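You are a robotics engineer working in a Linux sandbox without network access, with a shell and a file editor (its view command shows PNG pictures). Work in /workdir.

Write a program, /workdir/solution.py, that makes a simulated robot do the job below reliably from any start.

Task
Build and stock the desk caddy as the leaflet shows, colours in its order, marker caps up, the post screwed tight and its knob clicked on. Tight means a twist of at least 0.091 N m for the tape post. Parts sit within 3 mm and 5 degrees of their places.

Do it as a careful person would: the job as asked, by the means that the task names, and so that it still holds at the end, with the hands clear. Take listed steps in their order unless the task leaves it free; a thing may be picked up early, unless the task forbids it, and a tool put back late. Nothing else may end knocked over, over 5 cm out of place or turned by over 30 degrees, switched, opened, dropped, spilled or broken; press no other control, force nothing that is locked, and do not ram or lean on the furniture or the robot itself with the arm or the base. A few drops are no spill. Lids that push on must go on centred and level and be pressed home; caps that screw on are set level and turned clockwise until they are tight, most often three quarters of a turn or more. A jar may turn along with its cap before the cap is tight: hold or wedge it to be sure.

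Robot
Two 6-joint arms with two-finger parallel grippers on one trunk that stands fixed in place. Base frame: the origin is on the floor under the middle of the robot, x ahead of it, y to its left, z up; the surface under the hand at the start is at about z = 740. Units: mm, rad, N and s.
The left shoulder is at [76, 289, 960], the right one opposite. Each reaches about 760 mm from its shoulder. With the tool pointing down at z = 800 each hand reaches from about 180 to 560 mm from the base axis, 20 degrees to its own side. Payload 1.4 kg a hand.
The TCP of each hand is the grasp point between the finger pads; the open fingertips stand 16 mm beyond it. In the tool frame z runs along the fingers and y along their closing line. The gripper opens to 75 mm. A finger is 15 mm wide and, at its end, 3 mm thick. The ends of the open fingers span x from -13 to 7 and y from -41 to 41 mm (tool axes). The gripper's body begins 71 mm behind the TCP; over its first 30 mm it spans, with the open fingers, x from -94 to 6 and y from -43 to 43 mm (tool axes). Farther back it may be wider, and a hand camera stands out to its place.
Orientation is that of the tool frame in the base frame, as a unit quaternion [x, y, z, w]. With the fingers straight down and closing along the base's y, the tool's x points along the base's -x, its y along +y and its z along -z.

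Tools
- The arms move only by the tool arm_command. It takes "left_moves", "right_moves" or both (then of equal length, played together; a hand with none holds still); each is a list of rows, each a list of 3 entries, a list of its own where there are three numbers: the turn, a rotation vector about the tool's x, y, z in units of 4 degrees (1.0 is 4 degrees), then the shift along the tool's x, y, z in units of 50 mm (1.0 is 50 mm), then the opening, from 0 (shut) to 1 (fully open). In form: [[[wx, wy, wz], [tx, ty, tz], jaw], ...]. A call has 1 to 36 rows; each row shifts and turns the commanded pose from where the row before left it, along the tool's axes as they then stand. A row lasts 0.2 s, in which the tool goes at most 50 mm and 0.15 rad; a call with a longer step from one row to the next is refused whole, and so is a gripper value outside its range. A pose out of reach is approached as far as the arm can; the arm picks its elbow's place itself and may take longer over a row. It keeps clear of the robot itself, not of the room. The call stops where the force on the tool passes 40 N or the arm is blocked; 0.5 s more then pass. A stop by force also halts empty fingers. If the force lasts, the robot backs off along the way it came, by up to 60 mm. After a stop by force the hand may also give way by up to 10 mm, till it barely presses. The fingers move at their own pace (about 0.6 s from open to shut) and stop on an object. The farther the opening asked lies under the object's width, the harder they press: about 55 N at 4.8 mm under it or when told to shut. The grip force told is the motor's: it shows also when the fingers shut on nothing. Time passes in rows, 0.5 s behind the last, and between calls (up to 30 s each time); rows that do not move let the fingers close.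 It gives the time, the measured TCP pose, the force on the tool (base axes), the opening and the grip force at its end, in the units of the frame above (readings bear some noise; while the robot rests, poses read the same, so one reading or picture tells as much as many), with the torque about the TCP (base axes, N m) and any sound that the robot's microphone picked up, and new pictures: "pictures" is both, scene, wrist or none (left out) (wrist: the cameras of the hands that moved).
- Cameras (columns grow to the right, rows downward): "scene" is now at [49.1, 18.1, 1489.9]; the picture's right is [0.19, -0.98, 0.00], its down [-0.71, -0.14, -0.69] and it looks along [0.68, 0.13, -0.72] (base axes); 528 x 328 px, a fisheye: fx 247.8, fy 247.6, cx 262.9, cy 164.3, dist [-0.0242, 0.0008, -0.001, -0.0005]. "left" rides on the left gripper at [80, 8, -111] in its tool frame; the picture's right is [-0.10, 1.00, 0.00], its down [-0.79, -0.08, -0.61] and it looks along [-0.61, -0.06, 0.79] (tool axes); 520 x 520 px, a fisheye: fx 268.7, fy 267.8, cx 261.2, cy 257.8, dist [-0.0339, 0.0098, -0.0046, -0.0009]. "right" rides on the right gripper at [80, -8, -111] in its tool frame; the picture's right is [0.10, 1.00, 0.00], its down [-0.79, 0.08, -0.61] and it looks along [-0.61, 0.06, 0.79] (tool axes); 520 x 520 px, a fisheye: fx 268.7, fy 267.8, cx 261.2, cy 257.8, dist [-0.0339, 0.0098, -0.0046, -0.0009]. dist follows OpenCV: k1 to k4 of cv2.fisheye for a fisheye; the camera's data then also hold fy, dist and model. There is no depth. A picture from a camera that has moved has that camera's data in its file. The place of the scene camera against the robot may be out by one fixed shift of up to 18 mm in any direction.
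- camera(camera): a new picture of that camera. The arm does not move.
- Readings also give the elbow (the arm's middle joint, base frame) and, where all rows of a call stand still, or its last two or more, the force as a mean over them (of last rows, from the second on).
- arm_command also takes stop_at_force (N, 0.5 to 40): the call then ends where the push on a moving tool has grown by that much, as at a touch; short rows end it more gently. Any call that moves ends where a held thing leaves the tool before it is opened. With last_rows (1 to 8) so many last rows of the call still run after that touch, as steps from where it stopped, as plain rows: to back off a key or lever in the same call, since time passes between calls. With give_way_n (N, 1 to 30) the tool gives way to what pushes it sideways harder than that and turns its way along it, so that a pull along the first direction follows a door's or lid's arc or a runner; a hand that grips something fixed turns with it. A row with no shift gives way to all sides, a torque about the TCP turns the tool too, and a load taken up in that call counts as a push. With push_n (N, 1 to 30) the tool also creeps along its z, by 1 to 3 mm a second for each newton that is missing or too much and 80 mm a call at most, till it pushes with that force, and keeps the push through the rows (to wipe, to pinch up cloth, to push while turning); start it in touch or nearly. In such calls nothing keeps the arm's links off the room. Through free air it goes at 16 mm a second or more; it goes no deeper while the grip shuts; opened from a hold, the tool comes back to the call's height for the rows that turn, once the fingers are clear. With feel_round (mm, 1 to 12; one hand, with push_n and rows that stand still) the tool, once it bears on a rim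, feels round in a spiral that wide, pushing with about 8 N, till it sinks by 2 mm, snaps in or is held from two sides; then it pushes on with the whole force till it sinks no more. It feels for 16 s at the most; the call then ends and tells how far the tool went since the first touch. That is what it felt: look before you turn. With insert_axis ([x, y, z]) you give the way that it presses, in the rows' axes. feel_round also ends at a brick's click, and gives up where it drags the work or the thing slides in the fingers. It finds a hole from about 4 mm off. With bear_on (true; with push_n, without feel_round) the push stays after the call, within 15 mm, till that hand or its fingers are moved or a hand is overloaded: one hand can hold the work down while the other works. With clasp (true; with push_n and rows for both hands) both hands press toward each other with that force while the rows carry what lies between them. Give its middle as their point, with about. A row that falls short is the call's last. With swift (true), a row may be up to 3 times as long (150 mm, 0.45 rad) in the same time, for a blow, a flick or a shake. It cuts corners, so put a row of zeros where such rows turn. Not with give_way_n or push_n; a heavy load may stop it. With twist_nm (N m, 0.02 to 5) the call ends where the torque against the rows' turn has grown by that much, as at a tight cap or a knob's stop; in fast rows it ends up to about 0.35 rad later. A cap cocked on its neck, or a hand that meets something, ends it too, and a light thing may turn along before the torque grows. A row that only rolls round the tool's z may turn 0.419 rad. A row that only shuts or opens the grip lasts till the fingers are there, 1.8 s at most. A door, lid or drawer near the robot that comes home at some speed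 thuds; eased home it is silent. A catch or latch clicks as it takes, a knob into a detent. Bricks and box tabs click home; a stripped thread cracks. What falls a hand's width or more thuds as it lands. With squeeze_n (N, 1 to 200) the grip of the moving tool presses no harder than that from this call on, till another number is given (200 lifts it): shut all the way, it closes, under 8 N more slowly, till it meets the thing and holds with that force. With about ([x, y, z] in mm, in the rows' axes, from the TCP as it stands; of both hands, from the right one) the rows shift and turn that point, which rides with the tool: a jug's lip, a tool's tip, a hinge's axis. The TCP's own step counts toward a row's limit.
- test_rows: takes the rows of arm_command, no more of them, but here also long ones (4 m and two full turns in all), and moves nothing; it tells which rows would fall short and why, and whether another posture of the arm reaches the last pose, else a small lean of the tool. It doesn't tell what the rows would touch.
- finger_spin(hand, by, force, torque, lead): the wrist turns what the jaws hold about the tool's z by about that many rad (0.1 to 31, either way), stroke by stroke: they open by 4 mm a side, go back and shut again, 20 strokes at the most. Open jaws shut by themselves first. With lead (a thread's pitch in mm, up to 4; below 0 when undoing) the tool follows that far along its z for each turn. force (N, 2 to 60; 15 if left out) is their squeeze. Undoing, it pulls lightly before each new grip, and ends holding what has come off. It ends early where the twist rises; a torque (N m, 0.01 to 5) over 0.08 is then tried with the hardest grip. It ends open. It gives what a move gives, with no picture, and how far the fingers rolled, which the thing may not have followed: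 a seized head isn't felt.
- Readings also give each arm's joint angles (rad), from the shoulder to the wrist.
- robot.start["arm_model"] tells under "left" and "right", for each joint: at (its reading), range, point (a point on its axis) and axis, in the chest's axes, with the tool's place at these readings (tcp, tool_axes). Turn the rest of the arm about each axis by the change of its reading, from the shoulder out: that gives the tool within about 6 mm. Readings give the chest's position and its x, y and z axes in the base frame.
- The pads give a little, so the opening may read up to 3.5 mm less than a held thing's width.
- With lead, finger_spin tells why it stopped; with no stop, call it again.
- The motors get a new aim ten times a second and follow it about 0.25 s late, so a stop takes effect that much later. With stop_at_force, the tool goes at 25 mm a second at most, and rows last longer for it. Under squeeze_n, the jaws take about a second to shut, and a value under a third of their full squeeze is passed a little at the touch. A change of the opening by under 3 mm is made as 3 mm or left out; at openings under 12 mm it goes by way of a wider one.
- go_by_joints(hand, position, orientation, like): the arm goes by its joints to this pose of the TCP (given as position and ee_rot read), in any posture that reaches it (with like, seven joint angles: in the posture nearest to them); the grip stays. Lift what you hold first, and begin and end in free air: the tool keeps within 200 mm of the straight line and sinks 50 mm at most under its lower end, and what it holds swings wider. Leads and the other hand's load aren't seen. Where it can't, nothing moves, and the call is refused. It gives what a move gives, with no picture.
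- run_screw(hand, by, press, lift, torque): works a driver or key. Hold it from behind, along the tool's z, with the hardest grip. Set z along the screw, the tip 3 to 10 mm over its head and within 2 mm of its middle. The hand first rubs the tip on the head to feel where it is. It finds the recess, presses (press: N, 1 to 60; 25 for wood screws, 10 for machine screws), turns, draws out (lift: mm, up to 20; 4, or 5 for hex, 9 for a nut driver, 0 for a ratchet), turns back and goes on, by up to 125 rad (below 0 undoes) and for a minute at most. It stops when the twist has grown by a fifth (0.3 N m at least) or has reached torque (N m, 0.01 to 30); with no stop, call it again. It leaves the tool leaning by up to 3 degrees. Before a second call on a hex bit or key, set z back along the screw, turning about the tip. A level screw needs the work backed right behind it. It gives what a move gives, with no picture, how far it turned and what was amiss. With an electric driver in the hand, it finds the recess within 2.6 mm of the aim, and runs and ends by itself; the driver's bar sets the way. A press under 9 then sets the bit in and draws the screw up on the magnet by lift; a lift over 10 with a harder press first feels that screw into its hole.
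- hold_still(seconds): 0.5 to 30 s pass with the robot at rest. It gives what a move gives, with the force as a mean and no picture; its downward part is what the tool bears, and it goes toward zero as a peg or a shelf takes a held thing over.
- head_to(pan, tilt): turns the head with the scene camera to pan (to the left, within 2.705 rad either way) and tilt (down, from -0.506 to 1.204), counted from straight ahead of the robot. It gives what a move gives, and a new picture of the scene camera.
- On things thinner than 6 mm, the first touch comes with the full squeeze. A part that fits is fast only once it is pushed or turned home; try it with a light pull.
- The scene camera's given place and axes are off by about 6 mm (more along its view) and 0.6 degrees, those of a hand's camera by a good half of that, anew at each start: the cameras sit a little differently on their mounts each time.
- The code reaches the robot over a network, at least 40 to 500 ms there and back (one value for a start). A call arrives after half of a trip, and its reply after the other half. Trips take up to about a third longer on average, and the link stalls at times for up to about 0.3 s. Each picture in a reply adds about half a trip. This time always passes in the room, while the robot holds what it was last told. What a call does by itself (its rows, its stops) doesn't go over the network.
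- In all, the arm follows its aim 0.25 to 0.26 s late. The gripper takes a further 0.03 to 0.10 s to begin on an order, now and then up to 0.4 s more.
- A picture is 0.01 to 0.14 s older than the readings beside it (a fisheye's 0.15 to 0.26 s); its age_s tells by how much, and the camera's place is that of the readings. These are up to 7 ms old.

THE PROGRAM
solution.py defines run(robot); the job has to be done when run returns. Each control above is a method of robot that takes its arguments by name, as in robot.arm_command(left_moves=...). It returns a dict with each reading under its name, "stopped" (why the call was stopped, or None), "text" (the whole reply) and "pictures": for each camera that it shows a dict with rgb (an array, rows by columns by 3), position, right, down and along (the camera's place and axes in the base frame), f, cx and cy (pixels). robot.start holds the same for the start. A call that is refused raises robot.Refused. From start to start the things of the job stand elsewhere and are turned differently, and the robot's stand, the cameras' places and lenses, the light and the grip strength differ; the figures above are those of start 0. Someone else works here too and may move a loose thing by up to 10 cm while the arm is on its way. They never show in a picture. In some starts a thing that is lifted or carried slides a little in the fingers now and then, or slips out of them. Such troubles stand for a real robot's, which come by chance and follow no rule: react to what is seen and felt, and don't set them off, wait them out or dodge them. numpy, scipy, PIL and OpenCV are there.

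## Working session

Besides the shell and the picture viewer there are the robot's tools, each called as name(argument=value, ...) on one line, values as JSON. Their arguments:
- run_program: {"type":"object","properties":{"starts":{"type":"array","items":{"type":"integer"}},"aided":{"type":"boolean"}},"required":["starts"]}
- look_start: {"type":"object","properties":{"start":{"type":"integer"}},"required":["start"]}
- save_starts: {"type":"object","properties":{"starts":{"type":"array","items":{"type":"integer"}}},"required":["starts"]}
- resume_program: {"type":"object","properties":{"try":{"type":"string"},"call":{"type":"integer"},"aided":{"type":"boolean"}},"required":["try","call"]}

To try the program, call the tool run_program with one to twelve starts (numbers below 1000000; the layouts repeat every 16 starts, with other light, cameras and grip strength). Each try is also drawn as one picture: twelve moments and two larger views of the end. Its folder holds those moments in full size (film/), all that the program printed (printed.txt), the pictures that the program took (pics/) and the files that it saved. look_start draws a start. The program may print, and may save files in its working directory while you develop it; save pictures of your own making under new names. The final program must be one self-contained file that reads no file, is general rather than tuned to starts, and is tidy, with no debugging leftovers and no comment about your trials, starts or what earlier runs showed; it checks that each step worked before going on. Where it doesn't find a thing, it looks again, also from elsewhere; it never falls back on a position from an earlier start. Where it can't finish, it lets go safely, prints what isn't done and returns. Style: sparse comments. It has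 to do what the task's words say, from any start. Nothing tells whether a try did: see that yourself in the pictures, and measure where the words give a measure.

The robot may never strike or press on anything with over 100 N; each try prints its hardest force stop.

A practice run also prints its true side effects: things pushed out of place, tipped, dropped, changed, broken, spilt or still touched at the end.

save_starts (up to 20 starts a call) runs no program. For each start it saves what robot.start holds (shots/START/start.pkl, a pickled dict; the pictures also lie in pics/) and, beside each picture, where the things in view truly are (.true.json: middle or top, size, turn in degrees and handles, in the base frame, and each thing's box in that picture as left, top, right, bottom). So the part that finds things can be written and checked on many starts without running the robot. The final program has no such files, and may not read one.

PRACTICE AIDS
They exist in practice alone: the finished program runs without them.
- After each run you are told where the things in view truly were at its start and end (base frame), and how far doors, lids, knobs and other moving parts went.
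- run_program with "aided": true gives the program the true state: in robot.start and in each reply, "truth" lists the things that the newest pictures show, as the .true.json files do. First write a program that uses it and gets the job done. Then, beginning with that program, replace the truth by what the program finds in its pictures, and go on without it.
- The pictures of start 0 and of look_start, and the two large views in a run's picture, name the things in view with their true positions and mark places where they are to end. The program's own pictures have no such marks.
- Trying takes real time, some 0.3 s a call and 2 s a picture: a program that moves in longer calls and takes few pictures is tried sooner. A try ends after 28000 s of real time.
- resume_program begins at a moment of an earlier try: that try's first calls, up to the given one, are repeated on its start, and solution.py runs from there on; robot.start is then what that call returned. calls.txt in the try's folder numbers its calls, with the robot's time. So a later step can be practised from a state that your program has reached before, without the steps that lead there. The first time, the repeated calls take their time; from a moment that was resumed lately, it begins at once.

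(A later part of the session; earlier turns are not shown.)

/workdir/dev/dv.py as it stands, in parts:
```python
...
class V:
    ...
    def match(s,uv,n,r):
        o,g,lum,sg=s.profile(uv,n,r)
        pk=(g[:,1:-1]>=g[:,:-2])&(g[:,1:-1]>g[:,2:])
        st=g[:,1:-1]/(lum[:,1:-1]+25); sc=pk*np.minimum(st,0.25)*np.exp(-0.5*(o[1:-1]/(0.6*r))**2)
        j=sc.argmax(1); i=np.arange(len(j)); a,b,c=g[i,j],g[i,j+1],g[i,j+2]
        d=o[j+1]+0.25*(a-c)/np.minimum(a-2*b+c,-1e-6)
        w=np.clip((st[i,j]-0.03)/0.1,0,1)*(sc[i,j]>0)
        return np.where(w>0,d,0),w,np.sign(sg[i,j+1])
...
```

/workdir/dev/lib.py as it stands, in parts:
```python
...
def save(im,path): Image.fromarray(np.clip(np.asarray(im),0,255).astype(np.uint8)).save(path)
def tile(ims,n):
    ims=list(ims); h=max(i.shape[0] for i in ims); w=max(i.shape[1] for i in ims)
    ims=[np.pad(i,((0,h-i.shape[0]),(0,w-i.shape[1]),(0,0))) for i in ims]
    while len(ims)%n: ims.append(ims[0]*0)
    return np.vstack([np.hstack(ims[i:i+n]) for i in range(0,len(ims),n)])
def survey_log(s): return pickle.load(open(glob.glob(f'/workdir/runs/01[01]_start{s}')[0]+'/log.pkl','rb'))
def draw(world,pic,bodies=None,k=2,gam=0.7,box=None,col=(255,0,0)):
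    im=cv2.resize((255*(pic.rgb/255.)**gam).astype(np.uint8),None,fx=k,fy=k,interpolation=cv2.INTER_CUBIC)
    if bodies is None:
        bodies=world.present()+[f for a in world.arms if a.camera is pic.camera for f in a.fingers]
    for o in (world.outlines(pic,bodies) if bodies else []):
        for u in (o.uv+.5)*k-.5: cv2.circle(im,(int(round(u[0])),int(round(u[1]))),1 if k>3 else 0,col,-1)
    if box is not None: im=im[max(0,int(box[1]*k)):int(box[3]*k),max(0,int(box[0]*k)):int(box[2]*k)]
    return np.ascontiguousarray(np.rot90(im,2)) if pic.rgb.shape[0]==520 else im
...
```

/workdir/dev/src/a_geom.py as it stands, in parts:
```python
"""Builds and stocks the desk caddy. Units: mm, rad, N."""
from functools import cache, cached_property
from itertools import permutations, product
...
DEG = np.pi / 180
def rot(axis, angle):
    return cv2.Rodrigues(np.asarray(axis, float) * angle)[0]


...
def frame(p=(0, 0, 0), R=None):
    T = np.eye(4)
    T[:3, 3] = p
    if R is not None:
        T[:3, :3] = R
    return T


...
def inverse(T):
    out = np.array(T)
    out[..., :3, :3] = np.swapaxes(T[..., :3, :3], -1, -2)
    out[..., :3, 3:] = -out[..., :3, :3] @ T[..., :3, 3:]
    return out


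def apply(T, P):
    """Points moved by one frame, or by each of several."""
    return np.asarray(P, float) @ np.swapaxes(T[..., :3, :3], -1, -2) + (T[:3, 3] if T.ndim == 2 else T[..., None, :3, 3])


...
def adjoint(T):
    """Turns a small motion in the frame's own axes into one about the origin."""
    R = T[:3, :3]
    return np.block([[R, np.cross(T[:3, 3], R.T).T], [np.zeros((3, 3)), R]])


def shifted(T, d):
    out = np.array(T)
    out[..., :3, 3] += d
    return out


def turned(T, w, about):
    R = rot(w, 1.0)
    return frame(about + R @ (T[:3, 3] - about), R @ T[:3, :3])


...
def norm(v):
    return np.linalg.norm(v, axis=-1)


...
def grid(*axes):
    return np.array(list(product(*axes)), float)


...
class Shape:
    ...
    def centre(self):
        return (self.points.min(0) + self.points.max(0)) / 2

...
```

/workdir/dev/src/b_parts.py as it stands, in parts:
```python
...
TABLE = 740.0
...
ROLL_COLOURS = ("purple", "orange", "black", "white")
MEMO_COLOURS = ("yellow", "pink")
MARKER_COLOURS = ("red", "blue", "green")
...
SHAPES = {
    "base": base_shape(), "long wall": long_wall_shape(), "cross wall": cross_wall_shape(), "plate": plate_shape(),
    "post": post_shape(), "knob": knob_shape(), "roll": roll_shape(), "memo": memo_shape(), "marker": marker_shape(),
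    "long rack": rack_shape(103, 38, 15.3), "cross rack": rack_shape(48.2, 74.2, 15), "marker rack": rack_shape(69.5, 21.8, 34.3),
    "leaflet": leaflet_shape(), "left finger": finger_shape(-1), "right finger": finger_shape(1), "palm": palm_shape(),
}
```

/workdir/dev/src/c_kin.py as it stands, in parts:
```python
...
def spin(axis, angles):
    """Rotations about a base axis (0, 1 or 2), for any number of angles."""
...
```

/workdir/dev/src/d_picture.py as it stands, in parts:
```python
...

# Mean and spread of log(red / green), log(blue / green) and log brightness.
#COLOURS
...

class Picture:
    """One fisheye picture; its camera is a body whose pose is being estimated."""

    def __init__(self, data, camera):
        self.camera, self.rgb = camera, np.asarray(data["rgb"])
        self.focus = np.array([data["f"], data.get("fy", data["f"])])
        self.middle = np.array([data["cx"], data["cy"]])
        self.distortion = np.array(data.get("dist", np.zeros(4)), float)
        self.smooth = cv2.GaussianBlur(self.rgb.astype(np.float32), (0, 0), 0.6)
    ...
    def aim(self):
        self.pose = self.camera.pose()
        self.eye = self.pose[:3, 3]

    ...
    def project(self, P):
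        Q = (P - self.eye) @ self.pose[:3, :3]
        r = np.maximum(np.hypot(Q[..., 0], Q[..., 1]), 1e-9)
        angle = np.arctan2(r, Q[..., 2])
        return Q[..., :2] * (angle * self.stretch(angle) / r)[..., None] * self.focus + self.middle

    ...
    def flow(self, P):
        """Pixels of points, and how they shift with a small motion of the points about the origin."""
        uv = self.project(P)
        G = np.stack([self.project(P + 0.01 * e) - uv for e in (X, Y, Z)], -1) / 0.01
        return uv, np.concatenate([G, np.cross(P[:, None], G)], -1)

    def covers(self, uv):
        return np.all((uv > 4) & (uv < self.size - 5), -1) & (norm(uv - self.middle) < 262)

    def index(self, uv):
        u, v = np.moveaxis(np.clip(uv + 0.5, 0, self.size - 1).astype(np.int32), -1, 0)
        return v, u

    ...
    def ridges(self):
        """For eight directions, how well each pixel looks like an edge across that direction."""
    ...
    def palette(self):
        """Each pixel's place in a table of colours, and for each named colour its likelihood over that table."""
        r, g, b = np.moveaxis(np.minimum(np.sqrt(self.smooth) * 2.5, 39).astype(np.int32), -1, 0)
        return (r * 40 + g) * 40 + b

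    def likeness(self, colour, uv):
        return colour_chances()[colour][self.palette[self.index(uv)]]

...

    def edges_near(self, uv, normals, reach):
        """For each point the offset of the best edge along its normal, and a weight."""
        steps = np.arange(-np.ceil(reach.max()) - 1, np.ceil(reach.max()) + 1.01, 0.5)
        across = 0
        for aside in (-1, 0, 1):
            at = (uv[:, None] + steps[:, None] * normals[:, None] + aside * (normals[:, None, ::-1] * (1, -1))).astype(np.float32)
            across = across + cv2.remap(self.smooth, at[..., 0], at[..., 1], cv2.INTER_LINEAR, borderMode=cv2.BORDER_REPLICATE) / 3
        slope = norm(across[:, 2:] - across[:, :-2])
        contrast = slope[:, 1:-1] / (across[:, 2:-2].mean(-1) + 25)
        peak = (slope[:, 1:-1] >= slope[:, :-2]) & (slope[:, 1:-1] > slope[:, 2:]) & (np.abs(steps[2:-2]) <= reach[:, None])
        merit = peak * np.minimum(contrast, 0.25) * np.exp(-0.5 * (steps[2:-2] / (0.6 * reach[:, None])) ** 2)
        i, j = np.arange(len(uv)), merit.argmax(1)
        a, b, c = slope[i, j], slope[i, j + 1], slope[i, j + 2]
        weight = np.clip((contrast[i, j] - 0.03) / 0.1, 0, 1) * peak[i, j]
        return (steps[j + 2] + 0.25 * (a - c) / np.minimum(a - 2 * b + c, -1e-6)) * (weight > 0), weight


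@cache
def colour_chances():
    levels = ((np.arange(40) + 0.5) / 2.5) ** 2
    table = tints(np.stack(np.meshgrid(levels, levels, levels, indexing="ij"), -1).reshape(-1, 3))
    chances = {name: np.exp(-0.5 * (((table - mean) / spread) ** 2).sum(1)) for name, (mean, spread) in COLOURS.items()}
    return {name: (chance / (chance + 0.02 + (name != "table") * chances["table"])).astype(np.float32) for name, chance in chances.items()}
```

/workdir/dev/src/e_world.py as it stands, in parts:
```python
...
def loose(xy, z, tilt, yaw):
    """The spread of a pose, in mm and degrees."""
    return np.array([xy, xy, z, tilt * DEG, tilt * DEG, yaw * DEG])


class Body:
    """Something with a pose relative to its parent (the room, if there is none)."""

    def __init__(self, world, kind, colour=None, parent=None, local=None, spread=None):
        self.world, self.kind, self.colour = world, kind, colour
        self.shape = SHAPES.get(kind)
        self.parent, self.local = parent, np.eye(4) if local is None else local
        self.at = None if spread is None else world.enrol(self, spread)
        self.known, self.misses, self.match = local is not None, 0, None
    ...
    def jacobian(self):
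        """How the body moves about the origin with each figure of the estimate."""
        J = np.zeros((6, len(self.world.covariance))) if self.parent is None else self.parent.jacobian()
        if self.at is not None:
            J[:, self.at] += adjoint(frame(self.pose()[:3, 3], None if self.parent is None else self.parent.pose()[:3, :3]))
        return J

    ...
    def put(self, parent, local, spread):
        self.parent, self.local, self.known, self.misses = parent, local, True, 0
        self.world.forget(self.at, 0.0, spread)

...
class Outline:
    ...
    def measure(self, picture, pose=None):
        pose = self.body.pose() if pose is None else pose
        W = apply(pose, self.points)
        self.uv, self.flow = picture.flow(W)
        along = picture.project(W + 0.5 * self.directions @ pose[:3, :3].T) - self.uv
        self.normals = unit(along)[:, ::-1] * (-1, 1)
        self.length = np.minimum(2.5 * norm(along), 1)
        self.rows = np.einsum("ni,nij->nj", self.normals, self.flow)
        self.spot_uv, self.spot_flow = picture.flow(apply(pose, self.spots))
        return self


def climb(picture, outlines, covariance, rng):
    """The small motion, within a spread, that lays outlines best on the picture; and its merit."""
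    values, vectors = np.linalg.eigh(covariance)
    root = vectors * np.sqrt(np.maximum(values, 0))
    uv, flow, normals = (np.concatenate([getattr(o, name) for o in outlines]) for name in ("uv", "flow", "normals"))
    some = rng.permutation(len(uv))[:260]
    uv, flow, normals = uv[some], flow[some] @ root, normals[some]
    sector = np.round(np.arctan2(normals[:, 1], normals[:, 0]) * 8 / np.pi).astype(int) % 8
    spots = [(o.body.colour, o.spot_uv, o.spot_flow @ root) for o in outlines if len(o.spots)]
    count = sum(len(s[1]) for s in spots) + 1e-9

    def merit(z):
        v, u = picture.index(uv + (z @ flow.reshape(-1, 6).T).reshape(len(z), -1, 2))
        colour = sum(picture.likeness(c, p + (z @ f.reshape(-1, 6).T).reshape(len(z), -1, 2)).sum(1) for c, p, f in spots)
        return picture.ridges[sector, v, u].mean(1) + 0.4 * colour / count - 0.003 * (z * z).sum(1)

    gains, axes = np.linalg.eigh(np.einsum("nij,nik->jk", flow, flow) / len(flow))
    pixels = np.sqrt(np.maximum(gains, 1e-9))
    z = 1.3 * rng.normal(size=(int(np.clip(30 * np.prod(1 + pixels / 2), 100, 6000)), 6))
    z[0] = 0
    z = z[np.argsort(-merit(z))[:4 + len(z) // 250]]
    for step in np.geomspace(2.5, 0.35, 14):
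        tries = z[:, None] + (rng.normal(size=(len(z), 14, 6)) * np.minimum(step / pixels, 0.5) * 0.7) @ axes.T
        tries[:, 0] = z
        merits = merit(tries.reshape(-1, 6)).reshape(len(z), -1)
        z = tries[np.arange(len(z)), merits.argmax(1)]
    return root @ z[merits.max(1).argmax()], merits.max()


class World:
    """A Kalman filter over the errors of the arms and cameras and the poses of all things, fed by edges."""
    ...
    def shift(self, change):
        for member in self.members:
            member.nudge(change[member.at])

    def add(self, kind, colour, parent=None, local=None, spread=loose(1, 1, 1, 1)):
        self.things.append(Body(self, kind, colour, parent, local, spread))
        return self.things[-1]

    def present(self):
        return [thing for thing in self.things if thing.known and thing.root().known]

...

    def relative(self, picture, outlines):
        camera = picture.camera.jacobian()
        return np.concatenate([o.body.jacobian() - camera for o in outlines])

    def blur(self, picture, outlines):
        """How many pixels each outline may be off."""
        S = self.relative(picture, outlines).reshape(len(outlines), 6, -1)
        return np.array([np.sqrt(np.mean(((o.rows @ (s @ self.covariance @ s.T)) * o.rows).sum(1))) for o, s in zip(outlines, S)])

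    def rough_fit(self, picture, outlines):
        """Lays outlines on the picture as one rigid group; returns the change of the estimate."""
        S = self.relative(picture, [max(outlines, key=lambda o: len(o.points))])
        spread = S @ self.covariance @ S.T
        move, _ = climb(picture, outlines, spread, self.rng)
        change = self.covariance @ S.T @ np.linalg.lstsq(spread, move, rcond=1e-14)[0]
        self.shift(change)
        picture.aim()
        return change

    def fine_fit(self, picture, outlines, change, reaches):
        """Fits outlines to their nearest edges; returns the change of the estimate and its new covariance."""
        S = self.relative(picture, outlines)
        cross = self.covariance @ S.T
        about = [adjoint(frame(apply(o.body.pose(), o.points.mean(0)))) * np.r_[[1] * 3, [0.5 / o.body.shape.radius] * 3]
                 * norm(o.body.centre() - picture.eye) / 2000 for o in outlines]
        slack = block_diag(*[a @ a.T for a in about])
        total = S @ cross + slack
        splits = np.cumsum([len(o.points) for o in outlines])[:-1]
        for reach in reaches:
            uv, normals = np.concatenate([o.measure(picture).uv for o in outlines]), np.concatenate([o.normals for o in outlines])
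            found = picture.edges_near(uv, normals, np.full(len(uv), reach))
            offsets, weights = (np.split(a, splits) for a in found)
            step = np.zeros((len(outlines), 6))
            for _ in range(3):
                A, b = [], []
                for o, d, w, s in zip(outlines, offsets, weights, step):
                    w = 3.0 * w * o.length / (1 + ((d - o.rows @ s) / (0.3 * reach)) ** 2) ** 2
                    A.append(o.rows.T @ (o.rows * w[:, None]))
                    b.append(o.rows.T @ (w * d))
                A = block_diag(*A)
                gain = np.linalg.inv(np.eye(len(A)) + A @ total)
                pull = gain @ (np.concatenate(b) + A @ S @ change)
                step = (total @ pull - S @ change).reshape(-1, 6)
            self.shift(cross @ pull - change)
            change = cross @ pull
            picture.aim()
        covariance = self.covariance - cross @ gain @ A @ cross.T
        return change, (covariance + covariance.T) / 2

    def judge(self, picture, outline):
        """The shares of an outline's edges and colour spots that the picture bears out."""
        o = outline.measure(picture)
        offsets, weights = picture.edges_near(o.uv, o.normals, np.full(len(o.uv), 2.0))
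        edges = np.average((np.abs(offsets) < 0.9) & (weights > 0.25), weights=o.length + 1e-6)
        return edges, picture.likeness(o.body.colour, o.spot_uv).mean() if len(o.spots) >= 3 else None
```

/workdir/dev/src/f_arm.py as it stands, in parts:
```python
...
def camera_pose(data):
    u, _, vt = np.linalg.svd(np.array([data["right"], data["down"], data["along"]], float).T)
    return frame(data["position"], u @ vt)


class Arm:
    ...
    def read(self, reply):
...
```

View /workdir/tmp/a.png

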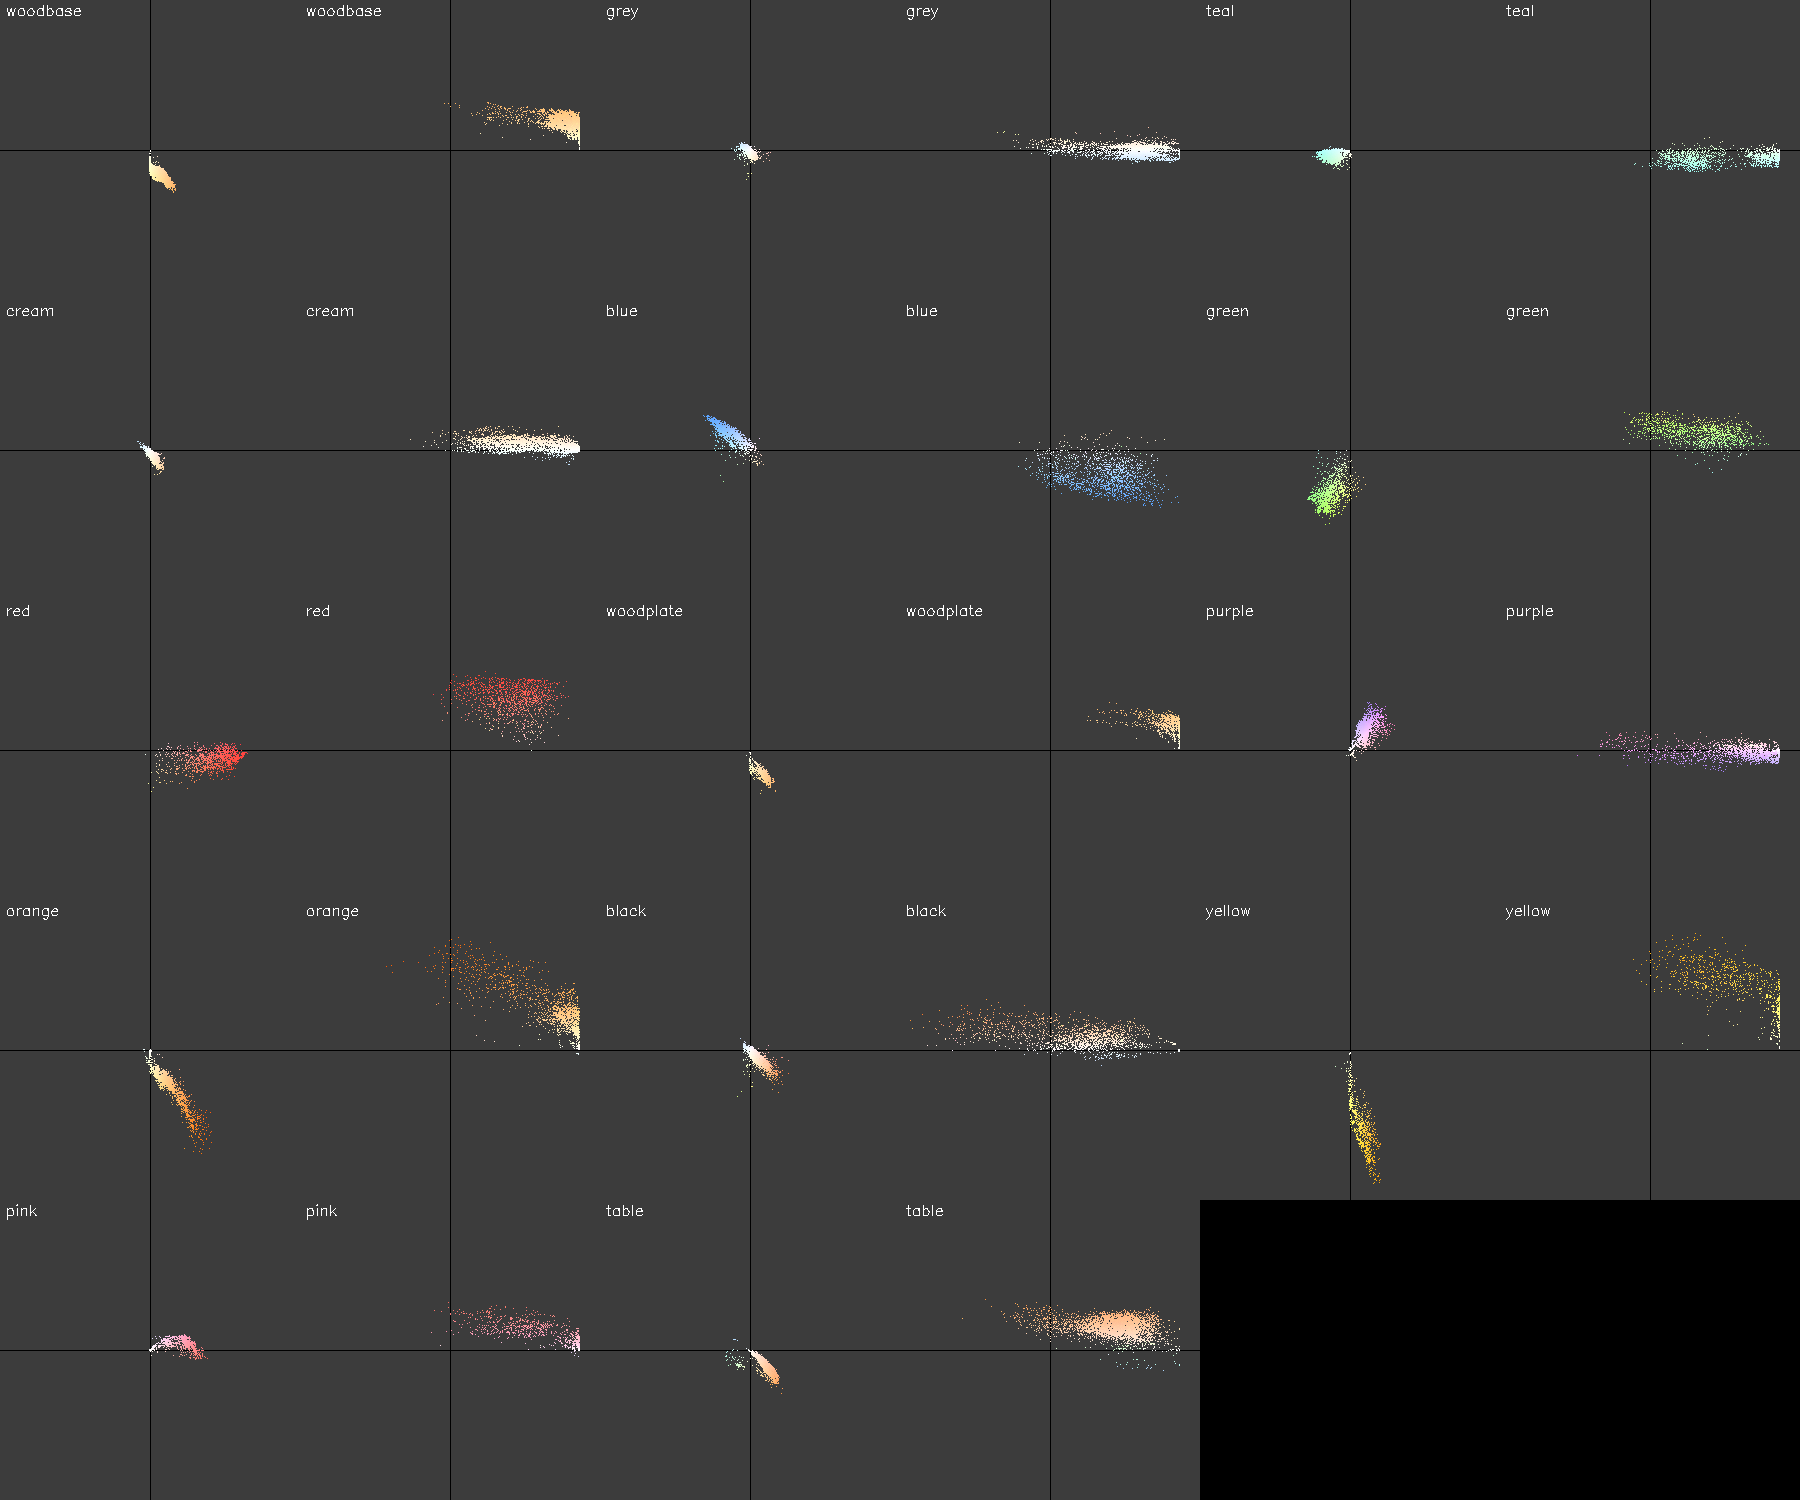

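```bash
cd /workdir/dev; python - <<'E'
import re
s=open('src/d_picture.py').read()
a=s.index('# Mean and spread'); b=s.index('class Picture')
s=s[:a]+'''# Each colour from its palest to its deepest tint, as log(red / green) and log(blue / green), and its log brightness.
COLOURS = {
    "table": ((0.12, -0.10), (0.30, -0.32), (4.2, 5.1)), "wood": ((0.04, -0.22), (0.22, -0.44), (5.1, 5.6)),
    "grey": ((-0.05, 0.04), (0.02, -0.04), (4.4, 5.5)), "cream": ((0.0, 0.0), (0.06, -0.12), (4.5, 5.6)),
    "white": ((-0.03, 0.02), (0.04, -0.07), (5.15, 5.6)), "black": ((0.0, 0.0), (0.12, -0.12), (2.0, 4.2)),
    "teal": ((-0.16, -0.04), (-0.55, -0.12), (3.8, 5.6)), "blue": ((-0.18, 0.14), (-0.6, 0.5), (3.8, 5.5)),
    "green": ((-0.18, -0.38), (-0.45, -0.9), (3.8, 5.5)), "red": ((0.55, -0.1), (1.25, -0.1), (4.0, 5.5)),
    "purple": ((0.1, 0.14), (0.33, 0.5), (4.0, 5.6)), "orange": ((0.17, -0.38), (0.7, -1.15), (4.3, 5.6)),
    "yellow": ((0.02, -0.5), (0.25, -1.5), (4.2, 5.6)), "pink": ((0.2, 0.12), (0.6, 0.03), (4.3, 5.6)),
}


@cache
def colour_chances(colour):
    """How likely each entry of a table of all pixel values is to show a colour, or one of several."""
    if isinstance(colour, tuple):
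        return np.max([colour_chances(c) for c in colour], 0)
    levels = np.log(((np.arange(40) + 0.5) / 2.5) ** 2 + 8)
    r, g, b = (a.ravel() for a in np.meshgrid(levels, levels, levels, indexing="ij"))
    tint, light = np.c_[r - g, b - g], np.max([r, g, b], 0)

    def chance(pale, deep, lights):
        way = np.subtract(deep, pale)
        nearest = pale + np.clip((tint - pale) @ way / (way @ way), 0, 1)[:, None] * way
        off = norm(tint - nearest) / (0.04 + 0.07 * norm(nearest))
        return np.exp(-0.5 * (off ** 2 + ((light - np.clip(light, *lights)) / 0.16) ** 2))
    own = chance(*COLOURS[colour])
    return (own / (own + 0.05 + chance(*COLOURS["table"]))).astype(np.float32)


'''+s[b:]
s=s[:s.index('@cache\ndef colour_chances():')].rstrip()+'\n'
s=s.replace('colour_chances()[colour][','colour_chances(colour)[').replace('''"""Each pixel's place in a table of colours, and for each named colour its likelihood over that table."""''','''"""Each pixel's place in the table of all pixel values."""''')
s=s.replace('''    def edges_near(''','''    def ridge_at(self, uv, normals):
        sector = np.round(np.arctan2(normals[..., 1], normals[..., 0]) * 8 / np.pi).astype(int) % 8
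        return self.ridges[(sector,) + self.index(uv)]

    def edges_near(''')
open('src/d_picture.py','w').write(s)

s=open('src/e_world.py').read()
s=s.replace('''    sector = np.round(np.arctan2(normals[:, 1], normals[:, 0]) * 8 / np.pi).astype(int) % 8
''','').replace('''        v, u = picture.index(uv + (z @ flow.reshape(-1, 6).T).reshape(len(z), -1, 2))
''','''        edges = picture.ridge_at(uv + (z @ flow.reshape(-1, 6).T).reshape(len(z), -1, 2), normals)
''').replace('picture.ridges[sector, v, u].mean(1)','edges.mean(1)')
a=s.index('    def relative('); b=s.index('    def fine_fit')
s=s[:a]+'''    def relative(self, picture, outlines):
        camera = picture.camera.jacobian()
        return np.concatenate([o.body.jacobian() - camera for o in outlines])

    def blur(self, outlines, reference):
        """How many pixels each outline may be off against a camera or another body."""
        J = reference.jacobian()
        S = [o.body.jacobian() - J for o in outlines]
        return np.array([np.sqrt(abs(np.mean(((o.rows @ (s @ self.covariance @ s.T)) * o.rows).sum(1)))) for o, s in zip(outlines, S)])

    def rough_fit(self, picture, outlines):
        """Lays outlines on the picture as one rigid group with the first; returns the change of the estimate."""
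        S = self.relative(picture, outlines[:1])
        spread = S @ self.covariance @ S.T
        move, _ = climb(picture, outlines, spread, self.rng)
        change = self.covariance @ S.T @ np.linalg.lstsq(spread, move, rcond=1e-14)[0]
        self.shift(change)
        picture.aim()
        return change

'''+s[b:]
s=s[:s.index('    def judge(')]+'''    def fit(self, picture, outlines, rough):
        """Takes in what a picture tells of those outlines that it bears out."""
        bodies, change = [o.body for o in outlines], np.zeros(len(self.covariance))
        if rough:
            change = self.rough_fit(picture, outlines)
            outlines = self.outlines(picture, bodies)
        good, reaches = outlines, (3.5, 2.5, 2, 2)
        while good:
            change, covariance = self.fine_fit(picture, good, change, reaches)
            for o in outlines:
                o.body.match = o.judge(picture)
            kept = [o for o in good if o.body.match.fits]
            if len(kept) == len(good):
                self.covariance = covariance
                return
            good, reaches = kept, (2.5, 2)
        self.shift(-change)
        picture.aim()

    def look(self, picture):
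        """Updates the estimate from a picture; each thing's match then tells how well it was seen there."""
        fingers = [finger for arm in self.arms if arm.camera is picture.camera and arm.width > 60 for finger in arm.fingers]
        for body in self.things + fingers:
            body.match = None
        waiting = self.present() + fingers
        outlines = self.outlines(picture, waiting) if waiting else []
        while outlines:
            blur = self.blur(outlines, picture.camera)
            first = np.argmax([np.sqrt(len(o.points)) / max(b, 1) for o, b in zip(outlines, blur)])
            outlines.insert(0, outlines.pop(first))
            carrier = outlines[0].body.root().parent
            close = self.blur(outlines, outlines[0].body) < (2.5 if blur[first] > 1.2 else 1.2)
            group = [o for o, near in zip(outlines, close) if near and o.body.root().parent is carrier]
            self.fit(picture, group, blur[first] > 1.2)
            waiting = [o.body for o in outlines if o not in group]
            outlines = self.outlines(picture, waiting) if waiting else []

    def claimed(self, picture, blockers):
        """The pixels that known things cover."""
        mask = np.zeros(picture.rgb.shape[:2], np.uint8)
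        for _, solid, pose, _ in blockers:
            P = apply(pose, solid.points)
            if ((P - picture.eye) @ picture.pose[:3, 2]).min() > 0:
                cv2.fillConvexPoly(mask, cv2.convexHull(picture.project(P).round().astype(np.int32)), 1)
        return cv2.dilate(mask, np.ones((3, 3))) > 0

    def guesses(self, thing, picture, rest, places, turns, free):
        """The most promising of many poses of a thing with all that it carries."""
        parts = [(body, rest @ inverse(thing.pose()) @ body.pose()) for body in thing.family()]
        poses = np.tile(np.eye(4), (len(places), len(turns), 1, 1))
        poses[..., :3, :3], poses[..., :2, 3] = spin(2, turns), places[:, None]
        poses = poses.reshape(-1, 4, 4)
        score, seen, total = 0, 0, 0
        for body, T in parts:
            spots = body.shape.spots[self.rng.permutation(len(body.shape.spots))[:40 // len(parts) + 4]]
            P = apply(poses @ T, spots[:, 0])
            facing = ((picture.eye - P) * (spots[:, 1] @ np.swapaxes(poses @ T, 1, 2)[:, :3, :3])).sum(-1) > 0.25 * norm(picture.eye - P)
            uv = picture.project(P)
            use = facing & picture.covers(uv) & free[picture.index(uv)]
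            score, seen, total = score + (picture.likeness(body.colour, uv) * use).sum(1), seen + use.sum(1), total + facing.sum(1)
        score = score / (seen + 0.3 * total + 1)
        best = np.argsort(-score)[:4000]
        poses, score = poses[best], 0.4 * score[best]
        tops = np.concatenate([np.stack([apply(T, e[:, 0]), apply(T, e[:, 0] + e[:, 1])], 1) for body, T in parts
                               for e in [body.shape.edges[(body.shape.edges[:, 2:] @ T[2, :3]).max(1) > 0.9]]])
        if len(tops):
            tops = tops[self.rng.permutation(len(tops))[:70]]
            uv, on = (picture.project(apply(poses, tops[:, i])) for i in (0, 1))
            use = picture.covers(uv) & free[picture.index(uv)]
            score += (picture.ridge_at(uv, (on - uv)[..., ::-1] * (-1, 1)) * use).sum(1) / (use.sum(1) + 0.3 * len(tops))
        out = []
        while len(out) < 8 and score.max() > 0.03:
            T = poses[score.argmax()]
            score[(norm(poses[:, :2, 3] - T[:2, 3]) < 14) & (poses[:, :2, 0] @ T[:2, 0] > 0.93)] = 0
            out.append(T @ rest)
        return out

    def merit(self, thing, picture, pose, spread, blockers):
        """How well a thing explains the picture about a pose, and the best pose there."""
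        before, family, value = (thing.parent, thing.local), thing.family(), 0.0
        thing.parent, thing.local = None, pose
        for scale in (1, 0.4):
            own = [(body, solid, body.pose(), 0.4) for body in family for solid in body.shape.solids]
            outlines = self.outlines(picture, family, blockers + own)
            if not outlines:
                break
            root = adjoint(frame(thing.centre())) * spread * scale
            move, value = climb(picture, outlines, root @ root.T, self.rng)
            thing.local = turned(shifted(thing.local, move[:3] + np.cross(move[3:], thing.centre())), move[3:],
                                 thing.centre() + move[:3] + np.cross(move[3:], thing.centre()))
            unhidden = self.outlines(picture, family, own)
            value *= min(1, 0.5 + 0.6 * sum(len(o.points) for o in outlines) / max(1, sum(len(o.points) for o in unhidden)))
        pose, (thing.parent, thing.local) = thing.local, before
        return value, pose

    def search(self, thing, picture, rests, area, enough):
        """Looks for a thing that rests on the table within an area (two corners); takes it in, if it is found."""
        blockers = self.blockers(picture, thing.family())
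        free = ~self.claimed(picture, blockers)
        step = np.clip(thing.shape.radius / 14, 3.5, 12)
        places = grid(*(np.arange(a, b, step) for a, b in zip(*area)))
        hue = tuple(c for body in thing.family() for c in np.atleast_1d(body.colour))
        near = cv2.blur(colour_chances(hue)[picture.palette] * free, (9, 9))
        found = []
        for rest, turns in rests:
            uv = picture.project(np.c_[places, np.full(len(places), apply(rest, thing.shape.centre)[2])])
            likely = picture.covers(uv) & (cv2.dilate(near, np.ones((15, 15)))[picture.index(uv)] > 0.12)
            if likely.any():
                found += [self.merit(thing, picture, pose, loose(step, 0, 0, 7 * (len(turns) > 1)), blockers)
                          for pose in self.guesses(thing, picture, rest, places[likely], turns, free)]
        value, pose = max(found, key=lambda f: f[0], default=(0, None))
        self.last = value, sorted(f[0] for f in found)[::-1][:4]
        if value < enough:
            return False
        thing.put(None, pose, loose(30, 0.15, 0.1, 15))
        self.fit(picture, self.outlines(picture, thing.family()), False)
        return True
'''
s=s.replace('''        self.spot_uv, self.spot_flow = picture.flow(apply(pose, self.spots))
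        return self
''','''        self.spot_uv, self.spot_flow = picture.flow(apply(pose, self.spots))
        return self

    def judge(self, picture):
        self.measure(picture)
        offsets, weights = picture.edges_near(self.uv, self.normals, np.full(len(self.uv), 2.0))
        edges = np.average((np.abs(offsets) < 0.9) & (weights > 0.25), weights=self.length + 1e-6)
        colour = picture.likeness(self.body.colour, self.spot_uv).mean() if len(self.spots) >= 3 else 0.5
        return Match(edges, colour, self.share, len(self.points), edges + 0.25 * colour > 0.48)
''').replace('''class Body:''','''Match = namedtuple("Match", "edges colour share count fits")


class Body:''')
open('src/e_world.py','w').write(s)
s=open('src/a_geom.py').read().replace('from functools','from collections import namedtuple\nfrom functools'); open('src/a_geom.py','w').write(s)
s=open('src/b_parts.py').read()
s+='''

def resting(kind, up, period):
    """The pose of a part that rests on the table at the origin with one of its axes up, and the turns to try."""
    shape = SHAPES[kind]
    R = np.eye(3) if up[2] > 0.5 else rot(X, np.pi) if up[2] < -0.5 else rot(np.cross(up, Z), np.pi / 2)
    place = -R @ shape.centre * (1, 1, 0) + (TABLE - (shape.points @ R[2]).min()) * Z
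    return frame(place, R), np.arange(0, period + 1e-6, (6 if shape.radius > 80 else 12) * DEG)


USUAL_RESTS = {
    "leaflet": [(frame((0, 0, TABLE)), np.arange(-30, 31, 5) * DEG)], "base": [resting("base", Z, 2 * np.pi)],
    "post": [resting("post", X, 2 * np.pi), resting("post", Z, 0)], "knob": [resting("knob", Z, 0)], "roll": [resting("roll", Z, 0)],
    **{kind: [resting(kind, Z, np.pi)] for kind in ("long rack", "cross rack", "marker rack", "plate", "memo")},
}
'''
open('src/b_parts.py','w').write(s)
E
cat > t3.py <<'E'
from lib import *
AREA=((140,-620),(800,620))
def inventory(w):
    ch=loose(0.5,0.1,0.4,0.3)
    order=[w.add('leaflet','white'),w.add('base','wood')]
    r=w.add('long rack','grey'); order.append(r)
    for y in (-21,21): w.add('long wall','teal',r,frame((0,y,4)),ch)
    r=w.add('cross rack','grey'); order.append(r)
    for y in (-57,-19,19,57): w.add('cross wall','cream',r,frame((0,y,4)),ch)
    r=w.add('marker rack','grey'); order.append(r)
    for x in (-46,0,46): w.add('marker',MARKER_COLOURS,r,frame((x,0,4)),ch)
    order+=[w.add('memo',c) for c in MEMO_COLOURS]+[w.add('plate','wood'),w.add('knob','teal')]+[w.add('roll',ROLL_COLOURS+('grey',)) for _ in range(4)]+[w.add('post','wood')]
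    return order
if __name__=='__main__':
  ims=[]
  for s in range(16,32):
    L=survey_log(s); start=L[-1][2]; w=World(); arms={h:Arm(w,h,start) for h in ('left','right')}; t0=time.time()
    order=inventory(w); r=L[1][2]
    for a in arms.values(): a.read(r)
    d=r['pictures']['scene']; pic=Picture(d,Body(w,'camera',None,None,camera_pose(d),loose(11,11,0.6,0.6))); q=[]
    for t in order:
        ok=w.search(t,pic,USUAL_RESTS[t.kind],AREA,0.2); q.append('%s %.2f%s'%(t.kind[:2],w.last[0],'' if ok and t.match and t.match.fits else '!'))
    print(s,'%.1fs'%(time.time()-t0),*q)
    ims.append(draw(w,pic,k=2,box=(110,50,420,250)))
  save(tile(ims,3),'../tmp/a.png')
E
python t3.py
```

```text
bash:  2371 Killed                     python t3.py
```

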